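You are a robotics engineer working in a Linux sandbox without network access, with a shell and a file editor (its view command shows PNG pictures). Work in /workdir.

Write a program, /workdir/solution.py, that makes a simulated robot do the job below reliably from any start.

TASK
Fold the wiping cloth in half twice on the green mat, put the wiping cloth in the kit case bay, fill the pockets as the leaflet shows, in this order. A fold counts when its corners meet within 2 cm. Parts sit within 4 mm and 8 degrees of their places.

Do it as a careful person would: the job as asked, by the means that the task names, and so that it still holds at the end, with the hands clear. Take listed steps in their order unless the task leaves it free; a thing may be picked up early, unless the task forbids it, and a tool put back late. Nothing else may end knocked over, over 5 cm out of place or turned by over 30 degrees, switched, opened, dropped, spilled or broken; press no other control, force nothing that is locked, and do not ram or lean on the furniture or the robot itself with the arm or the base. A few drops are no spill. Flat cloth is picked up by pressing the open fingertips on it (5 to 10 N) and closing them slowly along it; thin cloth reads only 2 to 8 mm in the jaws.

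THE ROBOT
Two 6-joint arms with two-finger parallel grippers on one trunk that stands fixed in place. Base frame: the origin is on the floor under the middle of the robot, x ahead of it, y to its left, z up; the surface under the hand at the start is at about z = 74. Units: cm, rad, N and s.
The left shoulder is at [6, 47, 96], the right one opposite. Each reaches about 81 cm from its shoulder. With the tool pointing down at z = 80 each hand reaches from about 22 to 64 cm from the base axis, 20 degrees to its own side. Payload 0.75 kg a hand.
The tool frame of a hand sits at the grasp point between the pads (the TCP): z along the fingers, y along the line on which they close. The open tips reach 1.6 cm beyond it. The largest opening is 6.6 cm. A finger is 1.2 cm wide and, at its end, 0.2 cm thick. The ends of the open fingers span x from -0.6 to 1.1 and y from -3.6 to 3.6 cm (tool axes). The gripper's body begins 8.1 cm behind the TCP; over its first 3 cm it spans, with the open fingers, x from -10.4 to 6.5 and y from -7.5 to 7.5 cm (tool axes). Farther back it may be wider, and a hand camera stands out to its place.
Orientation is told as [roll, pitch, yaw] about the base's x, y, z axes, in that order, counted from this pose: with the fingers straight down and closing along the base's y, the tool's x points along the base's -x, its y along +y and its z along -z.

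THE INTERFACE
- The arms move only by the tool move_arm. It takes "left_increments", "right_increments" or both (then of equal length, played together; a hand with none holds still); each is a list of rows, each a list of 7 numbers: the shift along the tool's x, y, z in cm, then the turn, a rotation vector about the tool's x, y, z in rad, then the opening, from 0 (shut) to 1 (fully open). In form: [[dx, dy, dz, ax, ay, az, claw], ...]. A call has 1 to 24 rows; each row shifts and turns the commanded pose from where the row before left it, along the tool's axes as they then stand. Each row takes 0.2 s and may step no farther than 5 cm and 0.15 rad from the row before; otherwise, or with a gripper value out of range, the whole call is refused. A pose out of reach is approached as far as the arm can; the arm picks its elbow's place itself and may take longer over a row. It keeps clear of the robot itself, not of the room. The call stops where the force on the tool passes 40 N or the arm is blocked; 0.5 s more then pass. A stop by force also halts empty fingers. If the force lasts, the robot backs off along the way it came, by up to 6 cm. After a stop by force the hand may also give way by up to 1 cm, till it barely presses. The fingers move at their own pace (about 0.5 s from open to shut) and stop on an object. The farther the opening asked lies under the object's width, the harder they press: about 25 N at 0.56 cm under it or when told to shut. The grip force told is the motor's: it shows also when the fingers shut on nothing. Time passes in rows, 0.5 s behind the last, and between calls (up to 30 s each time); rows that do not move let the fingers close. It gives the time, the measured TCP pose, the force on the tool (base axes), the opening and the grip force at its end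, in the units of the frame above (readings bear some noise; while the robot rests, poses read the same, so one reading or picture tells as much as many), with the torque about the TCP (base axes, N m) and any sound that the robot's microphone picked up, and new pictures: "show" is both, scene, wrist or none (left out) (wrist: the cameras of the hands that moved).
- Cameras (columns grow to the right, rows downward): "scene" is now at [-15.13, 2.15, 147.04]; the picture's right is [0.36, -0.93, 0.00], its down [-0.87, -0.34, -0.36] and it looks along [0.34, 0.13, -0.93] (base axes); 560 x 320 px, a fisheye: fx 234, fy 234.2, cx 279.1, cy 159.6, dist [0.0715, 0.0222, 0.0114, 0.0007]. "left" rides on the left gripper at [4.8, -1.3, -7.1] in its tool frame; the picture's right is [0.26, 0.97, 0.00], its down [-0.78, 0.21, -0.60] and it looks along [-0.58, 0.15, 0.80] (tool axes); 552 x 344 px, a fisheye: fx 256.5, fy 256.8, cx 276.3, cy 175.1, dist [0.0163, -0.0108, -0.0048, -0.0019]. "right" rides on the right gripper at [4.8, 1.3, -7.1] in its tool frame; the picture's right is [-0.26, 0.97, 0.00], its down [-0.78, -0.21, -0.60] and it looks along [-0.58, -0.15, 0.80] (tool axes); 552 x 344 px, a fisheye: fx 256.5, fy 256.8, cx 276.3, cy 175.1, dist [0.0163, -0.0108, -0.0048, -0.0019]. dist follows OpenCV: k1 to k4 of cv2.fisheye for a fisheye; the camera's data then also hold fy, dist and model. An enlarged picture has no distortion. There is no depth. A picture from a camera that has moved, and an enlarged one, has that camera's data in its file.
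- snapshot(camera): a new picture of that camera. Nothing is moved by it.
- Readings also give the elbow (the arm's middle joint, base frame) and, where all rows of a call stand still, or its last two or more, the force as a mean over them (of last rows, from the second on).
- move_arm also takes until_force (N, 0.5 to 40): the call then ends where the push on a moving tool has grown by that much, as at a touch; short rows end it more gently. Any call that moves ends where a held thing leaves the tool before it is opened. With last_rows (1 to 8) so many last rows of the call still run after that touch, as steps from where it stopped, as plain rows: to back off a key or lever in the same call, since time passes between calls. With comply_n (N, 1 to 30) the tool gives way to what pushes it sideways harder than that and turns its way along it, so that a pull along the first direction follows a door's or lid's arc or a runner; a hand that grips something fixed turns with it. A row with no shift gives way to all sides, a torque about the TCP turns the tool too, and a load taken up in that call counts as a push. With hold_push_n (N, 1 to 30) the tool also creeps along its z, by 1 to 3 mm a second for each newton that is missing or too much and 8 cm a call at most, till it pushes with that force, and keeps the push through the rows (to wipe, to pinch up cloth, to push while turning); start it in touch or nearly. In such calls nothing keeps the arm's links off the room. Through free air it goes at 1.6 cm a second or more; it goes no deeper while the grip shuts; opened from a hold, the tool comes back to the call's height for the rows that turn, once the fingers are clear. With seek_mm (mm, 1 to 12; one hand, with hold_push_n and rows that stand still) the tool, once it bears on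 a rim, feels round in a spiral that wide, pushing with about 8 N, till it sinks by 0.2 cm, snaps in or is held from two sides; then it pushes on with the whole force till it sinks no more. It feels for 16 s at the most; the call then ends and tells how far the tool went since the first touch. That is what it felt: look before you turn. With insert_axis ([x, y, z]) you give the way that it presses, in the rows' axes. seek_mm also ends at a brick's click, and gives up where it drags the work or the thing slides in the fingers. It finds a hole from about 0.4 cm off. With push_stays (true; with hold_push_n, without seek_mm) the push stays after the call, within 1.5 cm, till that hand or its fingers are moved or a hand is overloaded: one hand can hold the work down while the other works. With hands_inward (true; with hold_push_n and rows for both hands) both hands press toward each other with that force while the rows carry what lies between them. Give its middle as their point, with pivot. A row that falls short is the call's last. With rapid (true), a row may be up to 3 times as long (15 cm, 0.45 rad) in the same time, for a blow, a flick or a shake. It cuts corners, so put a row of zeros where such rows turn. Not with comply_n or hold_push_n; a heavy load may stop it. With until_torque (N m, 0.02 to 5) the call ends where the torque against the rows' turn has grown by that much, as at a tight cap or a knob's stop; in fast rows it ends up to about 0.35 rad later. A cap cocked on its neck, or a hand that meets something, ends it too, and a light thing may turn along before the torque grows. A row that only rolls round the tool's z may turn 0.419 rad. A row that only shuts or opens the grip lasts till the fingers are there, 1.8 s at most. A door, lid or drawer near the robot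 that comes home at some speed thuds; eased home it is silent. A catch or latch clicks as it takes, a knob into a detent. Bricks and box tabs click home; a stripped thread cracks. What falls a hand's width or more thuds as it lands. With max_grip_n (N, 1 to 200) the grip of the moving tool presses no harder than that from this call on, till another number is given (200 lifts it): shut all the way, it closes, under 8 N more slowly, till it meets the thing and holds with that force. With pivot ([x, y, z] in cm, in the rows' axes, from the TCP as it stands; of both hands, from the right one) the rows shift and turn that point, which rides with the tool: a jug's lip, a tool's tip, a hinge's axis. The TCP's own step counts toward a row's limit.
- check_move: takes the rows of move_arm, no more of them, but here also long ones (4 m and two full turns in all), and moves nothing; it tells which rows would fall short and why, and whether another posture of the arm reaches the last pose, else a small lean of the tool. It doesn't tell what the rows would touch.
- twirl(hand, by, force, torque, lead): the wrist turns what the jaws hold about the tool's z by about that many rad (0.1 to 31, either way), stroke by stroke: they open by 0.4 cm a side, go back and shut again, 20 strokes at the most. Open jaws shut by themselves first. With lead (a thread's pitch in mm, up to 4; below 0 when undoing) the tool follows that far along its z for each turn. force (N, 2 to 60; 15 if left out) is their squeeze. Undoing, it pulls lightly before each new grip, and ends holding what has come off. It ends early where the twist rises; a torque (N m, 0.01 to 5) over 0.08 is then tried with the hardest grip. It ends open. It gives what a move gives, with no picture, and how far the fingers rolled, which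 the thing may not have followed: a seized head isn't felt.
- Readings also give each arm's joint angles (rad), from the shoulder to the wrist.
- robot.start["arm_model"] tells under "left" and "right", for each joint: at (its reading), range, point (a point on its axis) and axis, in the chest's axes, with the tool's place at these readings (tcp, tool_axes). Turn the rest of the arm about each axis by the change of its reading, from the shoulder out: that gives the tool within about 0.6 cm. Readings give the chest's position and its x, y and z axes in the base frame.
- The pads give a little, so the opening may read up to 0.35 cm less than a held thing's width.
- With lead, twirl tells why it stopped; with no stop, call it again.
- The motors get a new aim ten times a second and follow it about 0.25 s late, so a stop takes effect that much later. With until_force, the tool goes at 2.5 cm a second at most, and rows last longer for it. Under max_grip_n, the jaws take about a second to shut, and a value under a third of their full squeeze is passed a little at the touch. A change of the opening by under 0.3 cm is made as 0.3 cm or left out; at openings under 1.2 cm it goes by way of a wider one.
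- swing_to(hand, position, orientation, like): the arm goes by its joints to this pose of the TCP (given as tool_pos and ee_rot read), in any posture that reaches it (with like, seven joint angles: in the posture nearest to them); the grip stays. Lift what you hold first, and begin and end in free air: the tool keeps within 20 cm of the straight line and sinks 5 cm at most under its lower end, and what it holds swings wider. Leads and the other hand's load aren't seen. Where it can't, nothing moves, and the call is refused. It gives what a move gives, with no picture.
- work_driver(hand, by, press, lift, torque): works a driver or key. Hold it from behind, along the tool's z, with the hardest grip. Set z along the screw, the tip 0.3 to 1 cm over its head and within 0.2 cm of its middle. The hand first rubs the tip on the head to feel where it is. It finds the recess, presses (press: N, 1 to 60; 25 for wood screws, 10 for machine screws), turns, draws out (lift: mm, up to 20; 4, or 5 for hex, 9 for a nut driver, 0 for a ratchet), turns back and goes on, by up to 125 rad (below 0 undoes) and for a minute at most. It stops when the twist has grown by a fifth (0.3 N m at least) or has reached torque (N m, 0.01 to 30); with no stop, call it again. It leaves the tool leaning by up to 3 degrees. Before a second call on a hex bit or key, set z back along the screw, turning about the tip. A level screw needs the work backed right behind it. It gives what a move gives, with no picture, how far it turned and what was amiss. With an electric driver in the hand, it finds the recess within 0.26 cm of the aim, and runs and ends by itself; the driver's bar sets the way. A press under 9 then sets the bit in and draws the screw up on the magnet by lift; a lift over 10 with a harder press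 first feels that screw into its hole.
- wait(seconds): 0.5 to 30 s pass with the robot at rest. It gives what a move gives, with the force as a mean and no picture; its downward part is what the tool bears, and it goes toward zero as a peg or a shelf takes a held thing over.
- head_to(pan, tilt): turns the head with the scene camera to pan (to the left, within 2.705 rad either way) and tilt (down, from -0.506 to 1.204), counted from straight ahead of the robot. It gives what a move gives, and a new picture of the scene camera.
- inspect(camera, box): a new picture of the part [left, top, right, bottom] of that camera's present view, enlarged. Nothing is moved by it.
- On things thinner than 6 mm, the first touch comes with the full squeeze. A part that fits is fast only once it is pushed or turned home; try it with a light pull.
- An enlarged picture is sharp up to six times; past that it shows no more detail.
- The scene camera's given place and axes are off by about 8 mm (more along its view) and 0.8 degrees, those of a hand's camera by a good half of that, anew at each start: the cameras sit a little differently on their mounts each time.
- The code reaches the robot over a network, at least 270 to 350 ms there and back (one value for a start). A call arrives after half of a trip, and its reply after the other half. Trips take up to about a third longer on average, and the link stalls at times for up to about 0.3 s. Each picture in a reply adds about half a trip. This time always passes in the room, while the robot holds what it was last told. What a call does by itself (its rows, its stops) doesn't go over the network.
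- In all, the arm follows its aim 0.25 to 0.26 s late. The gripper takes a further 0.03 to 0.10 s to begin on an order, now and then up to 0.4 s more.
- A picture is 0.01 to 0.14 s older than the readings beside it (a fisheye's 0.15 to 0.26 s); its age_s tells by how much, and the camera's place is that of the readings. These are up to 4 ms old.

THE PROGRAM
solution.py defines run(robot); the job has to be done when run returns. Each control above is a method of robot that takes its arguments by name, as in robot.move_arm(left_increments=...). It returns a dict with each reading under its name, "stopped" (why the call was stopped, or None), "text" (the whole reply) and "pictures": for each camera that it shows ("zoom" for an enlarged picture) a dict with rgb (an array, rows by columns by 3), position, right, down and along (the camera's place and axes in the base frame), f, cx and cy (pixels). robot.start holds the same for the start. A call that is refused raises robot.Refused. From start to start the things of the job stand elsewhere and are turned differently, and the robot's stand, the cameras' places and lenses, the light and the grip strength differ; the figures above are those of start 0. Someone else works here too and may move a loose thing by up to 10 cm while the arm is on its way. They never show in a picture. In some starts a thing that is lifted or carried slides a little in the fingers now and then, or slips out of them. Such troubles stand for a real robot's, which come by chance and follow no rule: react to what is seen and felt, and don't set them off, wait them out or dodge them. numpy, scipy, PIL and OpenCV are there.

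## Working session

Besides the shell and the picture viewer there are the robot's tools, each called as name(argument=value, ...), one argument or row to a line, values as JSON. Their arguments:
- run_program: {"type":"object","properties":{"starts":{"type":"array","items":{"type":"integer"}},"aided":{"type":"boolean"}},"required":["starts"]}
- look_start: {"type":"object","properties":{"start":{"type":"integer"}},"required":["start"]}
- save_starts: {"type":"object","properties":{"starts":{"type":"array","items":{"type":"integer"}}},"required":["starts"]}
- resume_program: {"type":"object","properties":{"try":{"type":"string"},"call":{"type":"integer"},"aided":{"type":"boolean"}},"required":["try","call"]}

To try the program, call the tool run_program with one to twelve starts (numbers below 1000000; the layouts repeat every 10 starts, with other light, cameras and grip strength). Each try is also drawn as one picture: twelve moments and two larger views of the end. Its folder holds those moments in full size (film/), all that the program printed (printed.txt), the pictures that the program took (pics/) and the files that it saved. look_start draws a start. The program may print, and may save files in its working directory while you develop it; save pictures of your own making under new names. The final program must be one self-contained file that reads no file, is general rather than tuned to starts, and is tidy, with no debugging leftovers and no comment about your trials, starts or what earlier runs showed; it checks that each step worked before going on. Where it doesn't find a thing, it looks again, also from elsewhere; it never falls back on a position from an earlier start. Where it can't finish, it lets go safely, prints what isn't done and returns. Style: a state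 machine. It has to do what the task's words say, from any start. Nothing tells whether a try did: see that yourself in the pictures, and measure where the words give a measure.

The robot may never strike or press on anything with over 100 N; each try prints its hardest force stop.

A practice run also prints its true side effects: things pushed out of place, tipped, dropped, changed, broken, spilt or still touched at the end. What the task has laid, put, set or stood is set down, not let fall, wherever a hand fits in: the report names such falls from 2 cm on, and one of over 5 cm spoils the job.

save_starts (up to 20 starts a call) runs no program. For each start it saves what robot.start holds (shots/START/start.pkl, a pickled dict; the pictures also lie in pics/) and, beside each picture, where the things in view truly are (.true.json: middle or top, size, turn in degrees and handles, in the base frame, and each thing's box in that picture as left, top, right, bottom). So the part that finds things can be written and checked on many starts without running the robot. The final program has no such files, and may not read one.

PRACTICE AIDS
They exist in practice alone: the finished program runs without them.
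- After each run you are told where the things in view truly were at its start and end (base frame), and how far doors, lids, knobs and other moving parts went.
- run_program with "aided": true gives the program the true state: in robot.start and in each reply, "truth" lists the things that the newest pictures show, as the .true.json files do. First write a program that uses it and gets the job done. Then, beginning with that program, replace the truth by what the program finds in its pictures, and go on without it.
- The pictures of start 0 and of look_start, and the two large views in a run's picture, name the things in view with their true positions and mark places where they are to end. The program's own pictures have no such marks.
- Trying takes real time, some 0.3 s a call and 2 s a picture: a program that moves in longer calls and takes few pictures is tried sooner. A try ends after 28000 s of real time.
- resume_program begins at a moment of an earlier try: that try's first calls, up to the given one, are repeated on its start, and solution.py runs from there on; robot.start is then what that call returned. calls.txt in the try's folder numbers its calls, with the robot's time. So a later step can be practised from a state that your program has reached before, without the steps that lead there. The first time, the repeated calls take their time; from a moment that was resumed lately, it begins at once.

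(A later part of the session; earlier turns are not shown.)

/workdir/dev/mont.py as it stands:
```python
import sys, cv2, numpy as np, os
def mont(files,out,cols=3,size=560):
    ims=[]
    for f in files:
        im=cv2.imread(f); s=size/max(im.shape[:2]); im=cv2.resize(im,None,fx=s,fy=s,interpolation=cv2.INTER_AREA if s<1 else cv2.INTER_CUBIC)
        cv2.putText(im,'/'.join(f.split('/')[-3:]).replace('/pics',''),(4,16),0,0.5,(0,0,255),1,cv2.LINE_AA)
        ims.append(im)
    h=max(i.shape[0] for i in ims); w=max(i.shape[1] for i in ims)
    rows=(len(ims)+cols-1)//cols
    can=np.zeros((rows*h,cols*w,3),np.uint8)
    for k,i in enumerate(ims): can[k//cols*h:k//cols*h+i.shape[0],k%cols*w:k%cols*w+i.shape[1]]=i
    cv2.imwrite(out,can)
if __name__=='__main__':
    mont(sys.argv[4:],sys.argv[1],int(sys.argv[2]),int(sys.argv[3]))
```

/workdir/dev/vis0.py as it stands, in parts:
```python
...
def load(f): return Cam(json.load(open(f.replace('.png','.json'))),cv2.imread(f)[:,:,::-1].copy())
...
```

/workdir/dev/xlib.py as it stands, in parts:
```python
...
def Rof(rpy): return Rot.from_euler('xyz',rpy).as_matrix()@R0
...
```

```bash
cd /workdir; python3 - <<'E'
import pickle
L=pickle.load(open('runs/006_start1/log.pkl','rb'))
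for l in L[8:15]:
    print(l['n'],l['name'],{k:(len(v) if isinstance(v,list) else v) for k,v in l['kw'].items()})
    print(l['r'].get('text','')[:900]); print('---')
print(L[11]['kw'])
E
cat runs/006_start1/calls.txt | head -30
```

```text
9 inspect {'camera': 'scene', 'box': 4}
5.79 times; it has an f, cx and cy of its own
---
10 move_arm {'left_increments': 17, 'right_increments': 17}
t: 29.4
left_tool_pos: [29.8, 14.38, 76.94]
left_ee_rot: [0.611, -0.023, -1.485]
left_force: [-0.5, 0.3, 0.6]
left_torque: [-0.11, 0.1, -0.06]
left_finger_gap: 0.33
left_grip_force: 13.5
left_joint angles: [1.215, 0.52, 0.0, 2.082, -1.107, 0.658, 0.681]
left_elbow: [13.01, 28.2, 119.1]
right_tool_pos: [32.23, -12.45, 77.1]
right_ee_rot: [-0.609, -0.017, 1.647]
right_force: [0.7, 1.2, 1.6]
right_torque: [0.07, 0.1, 0.05]
right_finger_gap: 0.0
right_grip_force: 8.6
right_joint angles: [1.152, 0.534, 0.0, 2.039, -1.185, 0.565, 0.543]
right_elbow: [14.3, -28.4, 118.79]
left joints allow a turn about the tool's z of: [0.349, -2.269]
right joints allow a turn about the tool's z of: [2.443, -0.524]
chest position: [0.0, 0.01, 96.0]
chest axes: [[1.0, 0.0, 0.0], [0.0, 1.0, 0.0], [0.0, 0.0, 1.0]]
head pan, tilt: [0.0, 0.801]
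---
11 inspect {'camera': 'scene', 'box': 4}
5.57 times; it has an f, cx and cy of its own
---
12 move_arm {'left_increments': 12, 'right_increments': 12}
t: 31.7
left_tool_pos: [29.69, 14.56, 76.89]
left_ee_rot: [0.611, -0.014, -1.484]
left_force: [0.6, -1.3, -1.3]
left_torque: [-0.06, 0.02, -0.05]
left_finger_gap: 1.33
left_grip_force: 0.0
left_joint angles: [1.218, 0.522, 0.0, 2.084, -1.101, 0.667, 0.675]
left_elbow: [13.0, 28.11, 119.11]
left hand out of reach, approached as far as the arm can: row 2 (row 2: the arm would meet the robot's body; short by 0.9 cm and 0.0 rad)
right_tool_pos: [31.13, -12.95, 76.67]
right_ee_rot: [-0.604, 0.002, 1.651]
right_force: [1.8, 3.0, -1.5]
right_torque: [0.08, 0.04, 0.13]
right_finger_gap: 1.29
right_grip_force: 0.0
right_joint angles: [1.176, 0.536, 0.0, 2.063, -1.185, 0.579, 0.56]
right_elbow: [13.79, -28.09, 118.8]
left joints allow a turn about the tool's z of: [0.175, -2.269]
right joints allow a turn about the tool's z of: [2.443, -0.349]
chest position: [0.0, 0.01, 96.0]
chest axes: [[1.0, 0
---
13 move_arm {'left_increments': 13, 'right_increments': 13}
t: 35.1
left_tool_pos: [37.17, 32.49, 85.76]
left_ee_rot: [0.0, 0.021, -0.007]
left_force: [-1.3, -0.7, -3.2]
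left_torque: [-0.04, -0.09, 0.02]
left_finger_gap: 6.59
left_grip_force: 0.1
left_joint angles: [0.431, 0.183, 0.0, 2.061, 0.012, 0.918, 0.415]
left_elbow: [16.32, 42.3, 124.39]
right_tool_pos: [36.5, -31.54, 85.79]
right_ee_rot: [-0.009, 0.021, 0.014]
right_force: [-0.8, -0.6, -3.4]
right_torque: [0.0, -0.13, 0.02]
right_finger_gap: 6.59
right_grip_force: 0.0
right_joint angles: [0.468, 0.18, 0.0, 2.065, 0.002, 0.922, 0.452]
right_elbow: [15.98, -41.9, 124.5]
left joints allow a turn about the tool's z of: [3.491, -2.618]
right joints allow a turn about the tool's z of: [2.618, -3.491]
chest position: [0.0, 0.01, 96.0]
chest axes: [[1.0, 0.0, 0.0], [0.0, 1.0, 0.0], [0.0, 0.0, 1.0]]
head pan, tilt: [0.0, 0.801]
---
14 inspect {'camera': 'scene', 'box': 4}
5.70 times; it has an f, cx and cy of its own
---
15 move_arm {'right_increments': 16}
t: 38.7
left_tool_pos: [37.29, 32.5, 85.93]
left_ee_rot: [0.0, 0.019, -0.005]
left_force: [-0.8, -0.1, -1.8]
left_torque: [-0.1, -0.12, -0.01]
left_finger_gap: 6.59
left_grip_force: 0.0
left_joint angles: [0.429, 0.182, 0.0, 2.056, 0.01, 0.923, 0.415]
left_elbow: [16.21, 42.29, 124.4]
right_tool_pos: [41.56, 4.61, 76.28]
right_ee_rot: [0.091, -0.113, 0.33]
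right_force: [-6.4, -10.5, 3.7]
right_torque: [0.0, -0.04, 0.0]
right_finger_gap: 6.59
right_grip_force: 0.0
right_joint angles: [0.965, 1.213, 0.0, 0.524, 0.007, 1.26, 0.628]
right_elbow: [23.18, -22.22, 101.01]
right hand out of reach, approached as far as the arm can: row 11 (row 11: joint 2 at its end (1 is at the shoulder); short by 2.7 cm and 0.017 rad)
right joints allow a turn about the tool's z of: [2.443, -3.665]
chest position: [0.0, 0.01, 96.0]
chest axes: [[1.0, 0.0, 0.0001], [0.0, 1.0, 0.0], [-0.0001, 0.0, 1.0]]
head pan,
---
{'left_increments': [[1.9238036598953477e-17, 0.28232123669751785, -0.4126678074548395, 0.0, 0.0, 0.0, 0.2], [2.276381806741943e-17, -0.7914570665059777, -0.6141626102896166, 0.0, 0.0, 0.0, 0.2], [2.276381806741943e-17, -0.7914570665059777, -0.6141626102896166, 0.0, 0.0, 0.0, 0.2], [2.276381806741943e-17, -0.7914570665059777, -0.6141626102896166, 0.0, 0.0, 0.0, 0.2], [2.276381806741943e-17, -0.7914570665059777, -0.6141626102896166, 0.0, 0.0, 0.0, 0.2], [2.276381806741943e-17, -0.7914570665059777, -0.6141626102896166, 0.0, 0.0, 0.0, 0.2], [-1.1038468099252818e-16, 0.9164433478524537, -1.6347335600639072, 0.0, 0.0, 0.0, 0.2], [-1.1038468099252818e-16, 0.9164433478524537, -1.6347335600639072, 0.0, 0.0, 0.0, 0.2], [-1.1038468099252818e-16, 0.9164433478524537, -1.6347335600639072, 0.0, 0.0, 0.0, 0.2], [-1.1038468099252818e-16, 0.9164433478524537, -1.6347335600639072, 0.0, 0.0, 0.0, 0.2], [-1.1038468099252818e-16, 0.9164433478524537, -1.6347335600639072, 0.0, 0.0, 0.0, 0.2], [-1.1038468099252818e-16, 0.9164433478524537, -1.6347335600639072, 0.0, 0.0, 0.0, 0.2]], 'right_increments': [[-1.3083721774391965e-17, -0.28232123669751796, -0.4126678074548396, 0.0, 0.0, 0.0, 0.2], [8.385842425694048e-17, 0.7914570665059769, -0.6141626102896162, 0.0, 0.0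, 0.0, 0.2], [8.385842425694048e-17, 0.7914570665059769, -0.6141626102896162, 0.0, 0.0, 0.0, 0.2], [8.385842425694048e-17, 0.7914570665059769, -0.6141626102896162, 0.0, 0.0, 0.0, 0.2], [8.385842425694048e-17, 0.7914570665059769, -0.6141626102896162, 0.0, 0.0, 0.0, 0.2], [8.385842425694048e-17, 0.7914570665059769, -0.6141626102896162, 0.0, 0.0, 0.0, 0.2], [1.5042983593646737e-16, -0.9164433478524543, -1.6347335600639075, 0.0, 0.0, 0.0, 0.2], [1.5042983593646737e-16, -0.9164433478524543, -1.6347335600639075, 0.0, 0.0, 0.0, 0.2], [1.5042983593646737e-16, -0.9164433478524543, -1.6347335600639075, 0.0, 0.0, 0.0, 0.2], [1.5042983593646737e-16, -0.9164433478524543, -1.6347335600639075, 0.0, 0.0, 0.0, 0.2], [1.5042983593646737e-16, -0.9164433478524543, -1.6347335600639075, 0.0, 0.0, 0.0, 0.2], [1.5042983593646737e-16, -0.9164433478524543, -1.6347335600639075, 0.0, 0.0, 0.0, 0.2]]}
1 1.9 s move_arm
2 3.4 s head_to
3 3.9 s inspect
4 8.3 s move_arm
5 11.2 s move_arm
6 19.1 s move_arm
7 22.6 s move_arm
8 24.6 s move_arm
9 25.0 s inspect
10 29.4 s move_arm
11 29.7 s inspect
12 31.7 s move_arm
13 35.1 s move_arm
14 35.5 s inspect
15 38.7 s move_arm
16 41.6 s move_arm
17 50.0 s move_arm
18 53.5 s move_arm
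19 55.7 s move_arm
20 56.1 s inspect
21 60.5 s move_arm
22 60.9 s inspect
23 64.3 s move_arm
24 66.4 s move_arm
25 66.8 s inspect
```

View /workdir/start0/pics/000_scene.png

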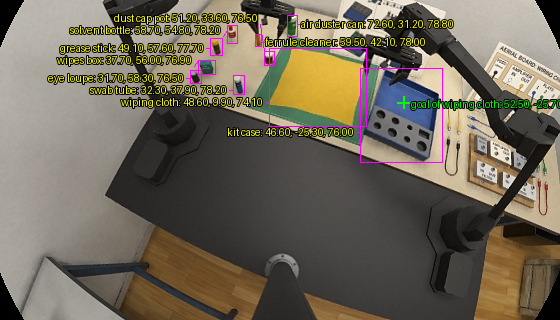

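```bash
cd /workdir; cat dev/e2.py; ls runs/005_start41/pics runs/006_start1/pics; cat runs/005_start41/log.txt | cut -c1-250
```

```text
def run(robot):
    x=X(robot)
    try: main(x)
    finally: x.save()
def main(x):
    x.swing('right',[30,-45,108],R0); x.swing('left',[30,50,108],R0)
    x.call('head_to',pan=0,tilt=0.8)
    T=x.truth
    x.zoom(T['green mat']['top'],70); x.zoom(T['kit case']['centre'],47); x.zoom([48,36,78],47)
    v=x.no//10
    for h,sg in (('right',-1),('left',1)):
        P=[([36,sg*12,100],0,0),([32,sg*5,92],0,0),([32,sg*5,92],0,sg*0.8),([32,sg*5,86],0,sg*1.5),([34,0,82],0,sg*0.5),([40,sg*5,90],0.6,0),([55,sg*10,86],0.6,0),([45,sg*20,94],0,sg*1.2),([52,sg*28,96],0,sg*2.0),([35,sg*35,98],0,sg*1.2),([28,sg*20,95],0,sg*.5),([50,sg*15,92],0,sg*2.6),([36,sg*12,100],0,0)]
        if h=='right': P[-1:]=[([45,-35,90],0,0),([56,-36,88],0.3,0),([54,-38,90],0,1.5),([36,-36,90],0,-.5),([36,sg*12,100],0,0)]
        for p,tilt,roll in P:
            R=lean(azim(h,p),tilt,0) if tilt else leaned(h,p,Rz(-roll)@R0)
            x.go(**{h:[(p,R)]},show='wrist',still=4)
        x.go(**{h:[([30,sg*30,98],R0)]})
    C=np.array(T['wiping cloth']['corners'])
    near={'left':C[np.argmax(C[:,1]-C[:,0])],'right':C[np.argmax(-C[:,1]-C[:,0])]}
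    far={'left':C[np.argmax(C[:,1]+C[:,0])],'right':C[np.argmax(-C[:,1]+C[:,0])]}
    # closing angle from y, opening, inset x, inset y
    ang,op,ix,iy=[(0,4,1.2,2.6),(np.pi/2,4,2.6,1.4),(np.pi/4,4,1.2,1.2),(-np.pi/4,4,2.6,2.6),(np.pi/2,6.6,3.8,1.5),(np.pi/2,3,0.6,1.5)][v%6]
    G={};RR={};E={}
    for h,sg in (('right',-1),('left',1)):
        G[h]=near[h]+[ix,-sg*iy,0]; RR[h]=Rz(sg*ang)@R0 if ang<1.5 else Rz(-sg*ang)@R0
        E[h]=far[h]+[-ix,-sg*iy,0]
    c=op/6.6
    both=lambda f:{h:f(h) for h in G}
    x.go(**both(lambda h:[([*G[h][:2],84],RR[h],c),([*G[h][:2],78.5],None)]),still=3)
    x.go(**both(lambda h:[(x.cmd[h][0]+[*(G[h]-x.pose(h)[0])[:2],0],None)]),still=2,show='wrist')
    x.go(**both(lambda h:[(x.cmd[h][0],None,c,12)]),hold_push_n=7,show='wrist')
    for h in G: x.zoom(x.pose(h)[0],25)
    x.go(**both(lambda h:[(x.cmd[h][0],None,0,14)]),hold_push_n=7,still=2)
    x.say(x.r['text'])
    for h in G: x.cmd[h]=(x.pose(h)[0],x.cmd[h][1])
    x.go(**both(lambda h:[(x.cmd[h][0]+[.5,0,4.5],None)]),step=1,still=2,show='wrist')
    x.say(x.truth['wiping cloth'])
    for h in G: x.zoom(x.pose(h)[0],25)
    def arc(h,ts):
        o=[]
        for t in ts:
            p=G[h]+(E[h]-G[h])*t; p[2]=77.5+10*np.sin(np.pi*t)**.8
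            o.append((x_off[h]+p,leaned(h,p,RR[h])))
        return o
    x_off={h:np.zeros(3) for h in G}
    x.go(**both(lambda h:arc(h,np.linspace(.1,.5,9))),step=2)
    x.zoom(T['green mat']['top'],55)
    x.go(**both(lambda h:arc(h,np.linspace(.55,.9999,10))),step=2,still=2,show='wrist')
    x.zoom(T['green mat']['top'],55); x.say(x.truth['wiping cloth'])
    x.go(**both(lambda h:[(x.cmd[h][0],None,.5,5)]),still=2)
    x.go(**both(lambda h:[(x.cmd[h][0]+[-1,0,6],None),([34,35*np.sign(SH[h][1]),100],R0)]),step=3)
    x.zoom(T['green mat']['top'],55); x.say(x.truth['wiping cloth'])
runs/005_start41/pics:
000_left.json
000_left.png
000_right.json
000_right.png
000_scene.json
000_scene.png
003_scene.json
003_scene.png
004_zoom.json
004_zoom.png
005_zoom.json
005_zoom.png
006_zoom.json
006_zoom.png
007_right.json
007_right.png
009_right.json
009_right.png
010_right.json
010_right.png
012_right.json
012_right.png
013_right.json
013_right.png
015_right.json
015_right.png
016_right.json
016_right.png
018_right.json
018_right.png
019_right.json
019_right.png
021_right.json
021_right.png
022_right.json
022_right.png
024_right.json
024_right.png
025_right.json
025_right.png
027_right.json
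027_right.png
028_right.json
028_right.png
030_right.json
030_right.png
031_right.json
031_right.png
034_left.json
034_left.png
036_left.json
036_left.png
037_left.json
037_left.png
039_left.json
039_left.png
040_left.json
040_left.png
042_left.json
042_left.png
043_left.json
043_left.png
045_left.json
045_left.png
046_left.json
046_left.png
048_left.json
048_left.png
049_left.json
049_left.png
051_left.json
051_left.png
052_left.json
052_left.png
057_left.json
057_left.png
057_right.json
057_right.png
058_left.json
058_left.png
058_right.json
058_right.png
059_zoom.json
059_zoom.png
060_zoom.json
060_zoom.png
064_left.json
064_left.png
064_right.json
064_right.png
065_zoom.json
065_zoom.png
066_zoom.json
066_zoom.png
068_zoom.json
068_zoom.png
069_left.json
069_left.png
069_right.json
069_right.png
071_zoom.json
071_zoom.png
075_zoom.json
075_zoom.png

runs/006_start1/pics:
000_left.json
000_left.png
000_right.json
000_right.png
000_scene.json
000_scene.png
002_scene.json
002_scene.png
003_zoom.json
003_zoom.png
012_zoom.json
012_zoom.png
014_zoom.json
014_zoom.png
019_zoom.json
019_zoom.png
028_zoom.json
028_zoom.png
030_zoom.json
030_zoom.png
035_zoom.json
035_zoom.png
7 t 10.5 right at [ 36.04 -12.06  99.47] err [ 0.04 -0.06 -0.53] rot [-0.3  0.6 -0.1] F [-3.8, -5.8, -2.6] gap 6.6 0.0 stop None wall 6.2 
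8 t 12.9 right at [32.   -5.15 91.5 ] err [ 0.   -0.15 -0.5 ] rot [-0.4  0.5 -0.2] F [-1.6, -3.8, 1.3] gap 6.6 0.0 stop None wall 4.2 
9 t 15.9 right at [31.93 -5.19 91.32] err [-0.07 -0.19 -0.68] rot [-1.   0.6  0.2] F [-0.4, -1.5, 1.0] gap 6.6 0.0 stop None wall 4.2 
10 t 18.8 right at [31.89 -5.15 85.56] err [-0.11 -0.15 -0.44] rot [-0.6  0.4 -0.2] F [-2.7, -4.7, 0.3] gap 6.6 0.0 stop None wall 6.1 
11 t 22.2 right at [34.13 -0.49 81.1 ] err [ 0.13 -0.49 -0.9 ] rot [-0.8  0.6  0.1] F [-3.5, -7.6, -0.8] gap 6.6 0.2 stop None wall 5.6 
12 t 25.2 right at [39.75 -5.27 87.5 ] err [-0.25 -0.27 -2.5 ] rot [-2.2  1.8  0.3] F [3.7, 4.7, -1.0] gap 6.6 0.0 stop None wall 5.0 
13 t 28.1 right at [ 54.72 -10.13  85.03] err [-0.28 -0.13 -0.97] rot [-0.7  1.   0.3] F [-5.4, -4.8, 0.1] gap 6.6 0.1 stop None wall 4.8 
14 t 31.1 right at [ 44.64 -20.08  91.66] err [-0.36 -0.08 -2.34] rot [-1.6  2.4 -0.3] F [0.4, 0.3, -3.1] gap 6.6 0.1 stop None wall 4.4 
15 t 34.1 right at [ 51.74 -27.97  95.23] err [-0.26  0.03 -0.77] rot [-0.4  0.8 -0.2] F [-7.3, -3.6, -1.3] gap 6.6 0.0 stop None wall 3.3 
16 t 37.1 right at [ 34.96 -34.9   97.09] err [-0.04  0.1  -0.91] rot [-0.8  1.7  0. ] F [4.3, 1.9, 1.2] gap 6.6 0.0 stop None wall 4.7 
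17 t 40.0 right at [ 27.79 -20.42  94.37] err [-0.21 -0.42 -0.63] rot [-0.8  0.7  0.1] F [-2.6, -3.2, -0.5] gap 6.6 0.1 stop None wall 3.9 
18 t 44.8 right at [ 49.67 -15.08  91.16] err [-0.33 -0.08 -0.84] rot [-0.7  0.8 -0.3] F [-6.2, -2.8, 0.2] gap 6.6 0.1 stop None wall 6.9 
19 t 50.4 right at [ 44.76 -35.    88.32] err [-0.24  0.   -1.68] rot [-0.7  2.2  0.3] F [4.9, 1.9, -1.1] gap 6.6 0.0 stop None wall 6.7 
20 t 52.8 right at [ 55.39 -35.84  87.23] err [-0.61  0.16 -0.77] rot [-0.3  1.3 -0. ] F [-5.2, -2.5, 0.7] gap 6.6 0.1 stop None wall 4.6 
21 t 57.3 right at [ 53.83 -38.05  89.26] err [-0.17 -0.05 -0.74] rot [-0.2  0.7  0.1] F [-7.5, -0.9, -0.7] gap 6.6 0.1 stop None wall 5.6 
22 t 62.1 right at [ 35.78 -36.07  88.85] err [-0.22 -0.07 -1.15] rot [-0.7  1.6 -0.7] F [5.1, 2.4, -0.3] gap 6.6 0.0 stop None wall 6.0 
23 t 65.3 right at [ 35.6  -12.01  99.2 ] err [-0.4  -0.01 -0.8 ] rot [-0.7  0.4  0.1] F [-3.5, -5.1, -1.8] gap 6.6 0.0 stop None wall 4.2 
24 t 67.4 right at [ 30.02 -29.87  96.84] err [ 0.02  0.13 -1.16] rot [-1.1  1.2  0.1] F [2.5, 3.0, 0.6] gap 6.6 0.0 stop None wall 3.6 
25 t 71.0 left at [35.96 12.23 99.62] err [-0.04  0.23 -0.38] rot [ 0.7  0.5 -0. ] F [-4.4, 5.6, -2.4] gap 6.6 0.1 stop None wall 6.2 
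26 t 73.4 left at [32.19  5.31 91.88] err [ 0.19  0.31 -0.12] rot [ 0.4  0.2 -0. ] F [0.8, -1.3, 1.6] gap 6.6 0.0 stop None wall 3.9 
27 t 76.5 left at [32.02  5.21 91.53] err [ 0.02  0.21 -0.47] rot [0.6 0.2 0.3] F [0.3, 0.6, 1.7] gap 6.6 0.0 stop None wall 4.4 
28 t 79.3 left at [31.95  5.16 85.75] err [-0.05  0.16 -0.25] rot [0.3 0.3 0.2] F [-0.1, -0.2, 1.4] gap 6.6 0.0 stop None wall 5.0 
29 t 82.7 left at [33.84  0.36 81.07] err [-0.16  0.36 -0.93] rot [ 0.7  0.5 -0.3] F [-4.6, 7.9, 0.1] gap 6.6 0.1 stop None wall 4.4 
30 t 85.8 left at [39.85  5.04 87.67] err [-0.15  0.04 -2.33] rot [2.1 1.8 0.1] F [3.3, -4.7, -1.8] gap 6.6 0.1 stop None wall 5.5 
31 t 88.6 left at [54.54 10.23 84.98] err [-0.46  0.23 -1.02] rot [ 0.8  0.9 -0.3] F [-5.7, 3.3, 1.0] gap 6.6 0.0 stop None wall 4.2 
32 t 91.6 left at [44.57 20.19 91.77] err [-0.43  0.19 -2.23] rot [1.6 2.5 0.3] F [0.2, 0.6, -2.8] gap 6.6 0.1 stop None wall 4.5 
33 t 94.7 left at [51.68 27.98 95.1 ] err [-0.32 -0.02 -0.9 ] rot [0.4 0.8 0.1] F [-7.5, 2.1, -0.8] gap 6.6 0.1 stop None wall 5.0 
34 t 97.7 left at [35.21 34.85 97.15] err [ 0.21 -0.15 -0.85] rot [ 0.6  1.5 -0.1] F [4.5, -2.5, 0.9] gap 6.6 0.1 stop None wall 6.2 
35 t 100.5 left at [27.83 20.32 94.47] err [-0.17  0.32 -0.53] rot [ 0.9  0.8 -0.2] F [-3.7, 3.1, -0.7] gap 6.6 0.1 stop None wall 4.0 
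36 t 105.3 left at [49.77 14.97 91.3 ] err [-0.23 -0.03 -0.7 ] rot [0.6 0.7 0.3] F [-8.3, 5.7, -0.8] gap 6.6 0.0 stop None wall 6.7 
37 t 111.0 left at [36.26 11.83 98.07] err [ 0.26 -0.17 -1.93] rot [ 1.4  1.4 -0.2] F [5.5, -4.4, 0.0] gap 6.6 0.1 stop None wall 7.8 
38 t 113.0 left at [29.87 29.85 97.37] err [-0.13 -0.15 -0.63] rot [ 0.8  1.2 -0. ] F [4.2, -2.4, 0.6] gap 6.6 0.0 stop None wall 2.4 
39 t 117.3 left at [34.38 14.12 78.15] err [-0.02  0.22 -0.35] rot [0.2 0.3 0.2] F [1.2, -0.7, 2.0] gap 6.6 0.1 stop None wall 4.1 
39 t 117.3 right at [ 37.29 -15.52  78.46] err [ 0.19 -0.12 -0.04] rot [-0.2  0.3 -0.3] F [1.4, 1.1, 1.3] gap 6.6 0.1 stop None wall 4.1 
40 t 118.7 left at [34.25 14.13 77.95] err [-0.17  0.45 -0.55] rot [ 0.4  0.5 -0. ] F [-2.2, 2.9, 0.9] gap 6.6 0.3 stop None wall 6.3 
40 t 118.7 right at [ 37.11 -15.48  78.34] err [ 0.2  -0.2  -0.16] rot [-0.2  0.3 -0.1] F [1.2, 0.2, 1.9] gap 6.6 0.0 stop None wall 6.3 
41 t 122.3 left at [34.34 13.93 75.8 ] err [-0.08  0.25 -2.7 ] rot [0.1 0.2 0.2] F [-3.7, 3.7, 9.1] gap 6.58 0.2 stop None wall 12.4 
41 t 122.3 right at [ 37.17 -15.29  75.77] err [ 0.26 -0.01 -2.73] rot [ 0.2 -0.1  0. ] F [-3.0, -4.1, 15.6] gap 6.6 0.1 stop None wall 12.4 
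44 t 133.4 left at [34.52 13.76 75.75] err [ 0.1   0.08 -2.75] rot [-0.2 -0.3  0.2] F [1.1, 0.0, 9.6] gap 0.27 5.8 stop None wall 40.4 
44 t 133.4 right at [ 37.08 -15.27  75.79] err [ 0.17  0.01 -2.71] rot [0. 0. 0.] F [-0.6, 0.4, 9.2] gap 0.29 7.2 stop None wall 40.4 
t: 133.4
left_tool_pos: [34.52, 13.76, 75.75]
left_ee_rot: [0.005, -0.003, -1.567]
left_force: [1.1, 0.0, 9.6]
left_mean force: [0.26, 1.0, 8.94]
left_torque: [0.0, 0.02, -0.01]
left_finger_gap: 0.27
left_grip_force: 5.8
left_joint angles: [0.862, 0.625, 0.0, 1.726, -0.003, 0.785, -0.703]
left_elbow: [20.6, 30.03, 116.79]
right_tool_pos: [37.08, -15.27, 75.79]
right_ee_rot: [0.0, 0.0, 1.571]
right_force: [-0.6, 0.4, 9.2]
right_mean force: [0.06, 0.15, 9.21]
right_torque: [-0.07, 0.04, 0.03]
right_finger_gap: 0.29
right_grip_force: 7.2
right_joint angles: [0.796, 0.641, 0.0, 1.691, 0.0, 0.808, -0.775]
right_elbow: [21.91, -30.8, 116.5]
left joints allow a turn about the tool's z of: [2.269, -3.665]
right joints allow a turn about the tool's z of: [3.84, -2.269]
chest position: [-0.04, -0.0, 95.99]
chest axes: [[1.0, 0.0, 0.0002], [0.0, 1.0, 0.0], [-0.0002, 0.0, 1.0]]
head pan, tilt: [0.0, 0.799]
45 t 135.6 left at [34.01 14.1  78.32] err [-1.01  0.34 -1.93] rot [1.4 1.4 0. ] F [0.0, -2.0, -2.1] gap 0.26 5.5 stop None wall 12.2 
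45 t 135.6 right at [ 36.57 -15.69  78.17] err [-1.01 -0.42 -2.12] rot [-1.7  2.   0.1] F [-0.4, 2.1, -2.8] gap 0.27 6.5 stop None wall 12.2 
{'name': 'wiping cloth', 'centre': [45.4, -0.2, 74.7], 'corners': [[35.5, -16.8, 75.1], [61.4, -15.2, 74.1], [58.9, 17.1, 74.1], [33.3, 15.2, 74.2]], 'top_z': 78.4, 'own_corners': [[33.3, 15.2, 74.2], [35.5, -16.8, 75.1], [61.4, -15.2, 74.1], [58.9, 
48 t 139.9 left at [46.03 14.96 86.73] err [-0.72  0.11 -0.77] rot [0.5 0.7 0.1] F [-6.0, 4.7, -1.4] gap 0.26 5.0 stop None wall 10.7 
48 t 139.9 right at [ 49.   -14.43  86.75] err [-0.4  -0.03 -0.75] rot [-0.5  0.8  0. ] F [-6.2, -5.2, -0.6] gap 0.27 6.5 stop None wall 10.7 
50 t 144.0 left at [58.37 15.87 76.81] err [-0.73  0.07 -0.71] rot [0.7 1.3 0. ] F [-5.4, 3.4, 2.1] gap 0.26 5.1 stop None wall 17.0 
50 t 144.0 right at [ 61.16 -13.49  76.59] err [-0.54 -0.09 -0.93] rot [-0.6  0.8  0.1] F [-6.6, -3.9, 2.4] gap 0.29 6.5 stop None wall 17.0 
{'name': 'wiping cloth', 'centre': [55.3, 0.4, 74.5], 'corners': [[49.6, -16.5, 75.2], [61.5, -15.2, 74.1], [58.5, 16.9, 75.0], [47.1, 15.1, 75.8]], 'top_z': 77.1, 'own_corners': [[56.0, 16.8, 74.4], [60.2, -14.2, 74.4], [61.5, -15.2, 74.1], [58.3, 1
52 t 147.6 left at [58.39 15.88 76.67] err [-0.71  0.08 -0.85] rot [0.7 1.3 0. ] F [-5.9, 3.6, 1.3] gap 3.3 0.0 stop None wall 9.6 
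52 t 147.6 right at [ 61.18 -13.49  76.6 ] err [-0.52 -0.09 -0.92] rot [-0.5  0.8  0.1] F [3.3, 2.3, -0.8] gap 3.28 0.0 stop None wall 9.6 
53 t 151.6 left at [34.18 34.69 99.65] err [ 0.18 -0.31 -0.35] rot [ 0.4  1.  -0.1] F [4.7, -2.0, 0.6] gap 3.3 0.0 stop None wall 8.0 
53 t 151.6 right at [ 34.37 -35.    99.21] err [ 0.37  0.   -0.79] rot [-0.7  0.9  0.7] F [3.2, 1.9, 0.9] gap 3.28 0.2 stop None wall 8.0 
{'name': 'wiping cloth', 'centre': [55.3, 0.3, 74.4], 'corners': [[49.0, -16.5, 75.1], [63.0, -14.0, 74.7], [59.7, 16.5, 75.7], [47.1, 15.1, 75.8]], 'top_z': 75.8, 'own_corners': [[55.6, 16.2, 74.5], [59.2, -15.0, 74.5], [61.1, -15.5, 74.1], [58.7, 1
```

```bash
cd /workdir; P=runs/005_start41/pics; Q=runs/006_start1/pics; python3 dev/mont.py view/m.png 3 520 $P/064_left.png $P/066_zoom.png $P/068_zoom.png $P/075_zoom.png $Q/012_zoom.png $Q/014_zoom.png
```

```text
(no output)
```

View /workdir/view/m.png

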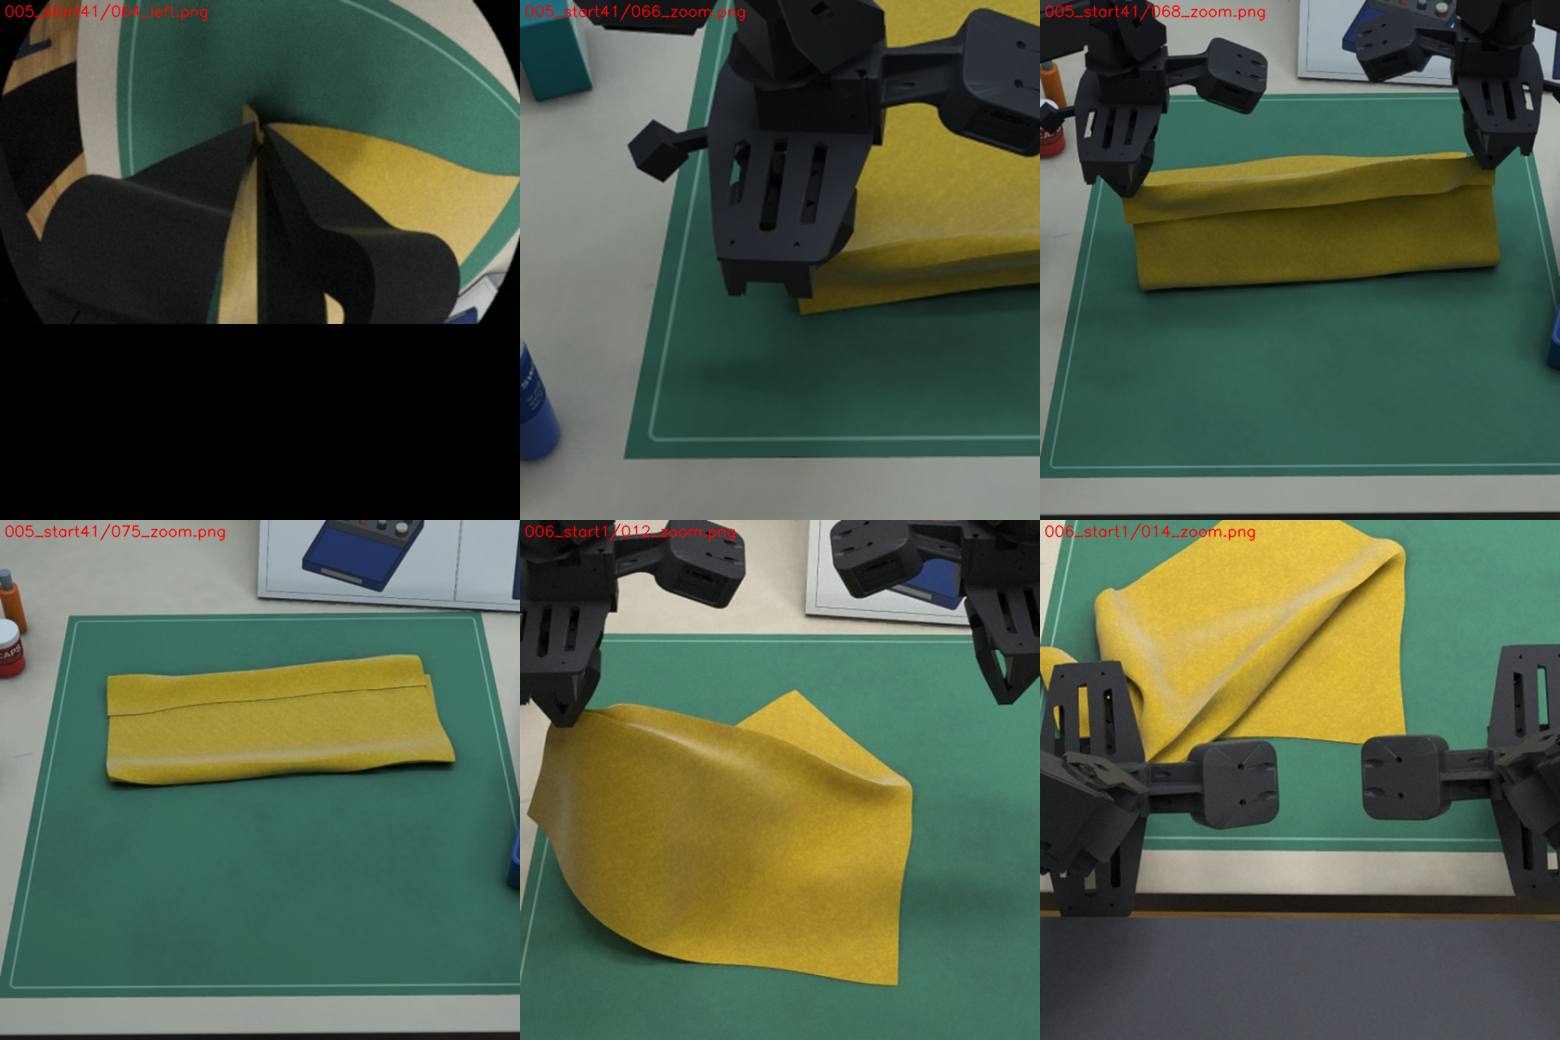

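```bash
cd /workdir; python3 - <<'E'
import pickle,glob,numpy as np,sys
sys.path.insert(0,'dev')
from xlib import Rof
for d in sorted(glob.glob('runs/00[56]*')):
    L=pickle.load(open(d+'/log.pkl','rb'))
    hp=[i for i,l in enumerate(L) if l['kw'].get('hold_push_n')][:2]
    for h in ('left','right'):
        s=d[5:]+' '+h
        for i in [hp[0]-1]+hp+[hp[1]+1]:
            r=L[i]['r']; R=Rof(r[h+'_ee_rot'])
            s+=' | z%.2f Fz%.1f Tx%.2f g%.2f/%.0f'%(r[h+'_tool_pos'][2],r[h+'_force'][2],(R.T@r[h+'_torque'])[0],r[h+'_finger_gap'],r[h+'_grip_force'])
        print(s)
E
cat dev/a4.py
```

```text
005_start1 left | z78.16 Fz1.4 Tx-0.02 g4.03/0 | z75.77 Fz11.9 Tx0.18 g4.00/0 | z75.76 Fz7.9 Tx-0.05 g0.15/34 | z78.35 Fz-2.8 Tx0.12 g0.15/34
005_start1 right | z78.08 Fz1.9 Tx0.03 g4.00/0 | z75.80 Fz12.5 Tx0.34 g4.03/1 | z75.80 Fz10.3 Tx0.14 g0.00/26 | z77.94 Fz-3.7 Tx-0.06 g0.00/26
005_start11 left | z78.10 Fz1.5 Tx0.08 g3.95/0 | z75.74 Fz13.3 Tx-0.18 g3.93/0 | z75.76 Fz9.1 Tx-0.06 g0.82/10 | z78.16 Fz-3.4 Tx-0.06 g0.19/23
005_start11 right | z78.33 Fz1.3 Tx-0.11 g3.90/0 | z75.79 Fz15.7 Tx-0.35 g3.91/0 | z75.79 Fz9.4 Tx0.05 g0.08/0 | z78.03 Fz-3.5 Tx0.11 g0.00/18
005_start21 left | z78.03 Fz1.0 Tx0.04 g4.00/0 | z75.81 Fz10.1 Tx0.08 g3.95/0 | z75.75 Fz8.7 Tx0.14 g0.00/26 | z78.18 Fz-3.3 Tx0.11 g0.00/26
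005_start21 right | z78.11 Fz2.5 Tx0.01 g4.00/0 | z75.69 Fz10.4 Tx-0.18 g3.98/0 | z75.77 Fz9.7 Tx0.01 g0.20/34 | z77.92 Fz-3.0 Tx-0.14 g0.20/33
005_start31 left | z78.01 Fz1.4 Tx0.05 g4.01/0 | z75.76 Fz10.2 Tx0.18 g4.01/0 | z75.77 Fz9.3 Tx-0.01 g0.20/33 | z78.23 Fz-2.8 Tx0.02 g0.20/33
005_start31 right | z77.96 Fz1.3 Tx0.00 g4.00/0 | z75.83 Fz13.7 Tx0.19 g4.00/0 | z75.78 Fz9.0 Tx0.03 g0.15/0 | z77.90 Fz-2.3 Tx-0.04 g0.00/26
005_start41 left | z77.95 Fz0.9 Tx-0.05 g6.60/0 | z75.80 Fz9.1 Tx-0.23 g6.58/0 | z75.75 Fz9.6 Tx0.02 g0.27/6 | z78.32 Fz-2.1 Tx-0.10 g0.26/6
005_start41 right | z78.34 Fz1.9 Tx-0.08 g6.60/0 | z75.77 Fz15.6 Tx-0.51 g6.60/0 | z75.79 Fz9.2 Tx-0.04 g0.29/7 | z78.17 Fz-2.8 Tx0.09 g0.27/6
005_start51 left | z78.15 Fz1.8 Tx0.08 g3.00/0 | z75.77 Fz10.8 Tx-0.11 g2.98/0 | z75.73 Fz5.9 Tx-0.10 g0.32/0 | z79.10 Fz-2.2 Tx-0.10 g0.00/26
005_start51 right | z78.15 Fz1.3 Tx-0.10 g2.96/0 | z75.77 Fz14.1 Tx0.16 g2.93/0 | z75.76 Fz7.4 Tx-0.10 g0.38/0 | z78.96 Fz-3.4 Tx0.05 g0.00/26
006_start1 left | z78.63 Fz2.3 Tx0.14 g6.59/0 | z75.79 Fz4.6 Tx0.10 g6.59/0 | z75.77 Fz8.7 Tx0.00 g0.33/14 | z91.12 Fz-3.4 Tx-0.09 g0.33/14
006_start1 right | z78.74 Fz1.0 Tx-0.08 g6.59/0 | z75.82 Fz5.9 Tx-0.22 g6.59/0 | z75.79 Fz9.2 Tx0.04 g0.00/8 | z91.01 Fz-3.2 Tx0.09 g0.00/8
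006_start13 left | z78.78 Fz2.5 Tx0.09 g6.60/0 | z75.88 Fz7.7 Tx0.35 g6.60/0 | z75.89 Fz10.1 Tx0.00 g0.82/22 | z92.06 Fz-3.9 Tx-0.12 g0.17/31
006_start13 right | z79.14 Fz1.9 Tx-0.06 g6.60/0 | z76.01 Fz1.8 Tx-0.06 g6.60/0 | z75.34 Fz9.6 Tx-0.06 g0.00/24 | z90.89 Fz-2.8 Tx0.01 g0.00/24
006_start26 left | z78.80 Fz1.5 Tx-0.08 g6.59/0 | z75.87 Fz7.1 Tx0.27 g6.59/0 | z75.80 Fz9.2 Tx0.01 g0.00/2 | z91.85 Fz-3.3 Tx-0.13 g0.00/0
006_start26 right | z78.79 Fz2.6 Tx-0.11 g6.59/0 | z75.80 Fz3.4 Tx-0.06 g6.59/0 | z75.82 Fz8.8 Tx0.06 g0.27/29 | z90.66 Fz-3.3 Tx0.09 g0.27/30
006_start38 left | z78.82 Fz2.9 Tx0.13 g6.60/0 | z75.73 Fz2.1 Tx0.08 g6.60/0 | z75.63 Fz8.4 Tx-0.09 g0.81/4 | z90.80 Fz-3.3 Tx-0.05 g0.19/22
006_start38 right | z78.87 Fz1.7 Tx-0.13 g6.60/0 | z75.79 Fz3.4 Tx-0.13 g6.60/0 | z75.70 Fz9.7 Tx0.04 g0.22/14 | z90.92 Fz-3.6 Tx0.08 g0.22/14
006_start44 left | z78.62 Fz1.9 Tx0.10 g6.60/0 | z76.14 Fz13.0 Tx0.55 g6.60/0 | z75.86 Fz10.2 Tx-0.07 g0.00/1 | z91.61 Fz-3.5 Tx-0.09 g0.00/0
006_start44 right | z78.53 Fz1.9 Tx-0.09 g6.60/0 | z75.58 Fz3.4 Tx-0.06 g6.60/0 | z75.54 Fz9.0 Tx-0.02 g0.23/22 | z90.90 Fz-3.1 Tx0.15 g0.23/22
006_start52 left | z77.95 Fz1.2 Tx0.06 g6.60/0 | z75.80 Fz10.3 Tx-0.14 g6.58/0 | z75.73 Fz9.0 Tx-0.07 g0.22/16 | z91.15 Fz-3.4 Tx-0.04 g0.22/16
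006_start52 right | z78.68 Fz1.1 Tx-0.07 g6.60/0 | z76.08 Fz11.1 Tx-0.50 g6.60/0 | z75.92 Fz9.3 Tx0.00 g0.30/16 | z91.34 Fz-2.6 Tx0.09 g0.29/16
import pickle,sys,glob; sys.path.insert(0,'dev')
from kin import *; from vis0 import *
from xlib import Rof
np.set_printoptions(precision=2,suppress=True,linewidth=200)
D=pickle.load(open('dev/cal.pkl','rb'))
mode=sys.argv[1]
for (run,h),obs in D.items():
    O=[]
    for f,e,x,r in obs:
        if r[3][:3].max()>.11 or r[2]>.12 or e['n']>38 or np.sort(r[1])[1]<14: continue
        cam=Cam(json.load(open(f.replace('.png','.json')))); t=cam.moved(x)
        p,R=np.array(e['r'][h+'_tool_pos']),Rof(e['r'][h+'_ee_rot'])
        # tool pose from camera pose (more precise)
        O.append((p,R,cam,t))
    Rc=Rot.from_matrix([R.T@c.R for p,R,c,t in O]).mean().as_matrix(); pc=np.mean([R.T@(c.pos-p) for p,R,c,t in O],0)
    Q=[]
    for p,R,c,t in O:
        R2=c.R@Rc.T; Q.append((ik(h,c.pos-R2@pc,R2),t))
    def res(v,full=False):
        out=[]
        for q,t in Q:
            dq=v[6:12].copy()
            p,R,e,w=fk(h,q+dq)
            if mode=='b':
                R=Rot.from_rotvec(v[12:15]).as_matrix()@R; p=p+v[15:18]
            if mode=='c':
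                A=rz(q[0]); R=Rot.from_rotvec(A@v[12:15]).as_matrix()@R; p=p+A@v[15:18]
            cp=p+R@(pc+v[:3]); cR=R@Rot.from_rotvec(v[3:6]).as_matrix()@Rc
            dr=Rot.from_matrix(t.R@cR.T).as_rotvec(); dp=t.pos-cp+np.cross(dr,p-cp)
            A=rz(q[0]); out.append(np.r_[A.T@dp,A.T@np.degrees(dr)])
        out=np.array(out)
        if full: return out
        return np.r_[(out/[.08,.08,.08,.2,.2,.2]).ravel(),v[:3]/.4,v[3:6]/.008,v[6:12]/np.array([.02,.02,.02,.04,.04,.04]),v[12:15]/.04,v[15:18]/.5]
    r=least_squares(res,np.zeros(18),loss='soft_l1'); v=r.x
    print(run[4:],h[0],len(Q),'cam',v[:3],np.degrees(v[3:6]).round(1),'dq',np.degrees(v[6:12]).round(1),'' if mode=='a' else (np.degrees(v[12:15]).round(1),v[15:]),'rms',res(v,True).std(0))
print(pc,Rc)
```

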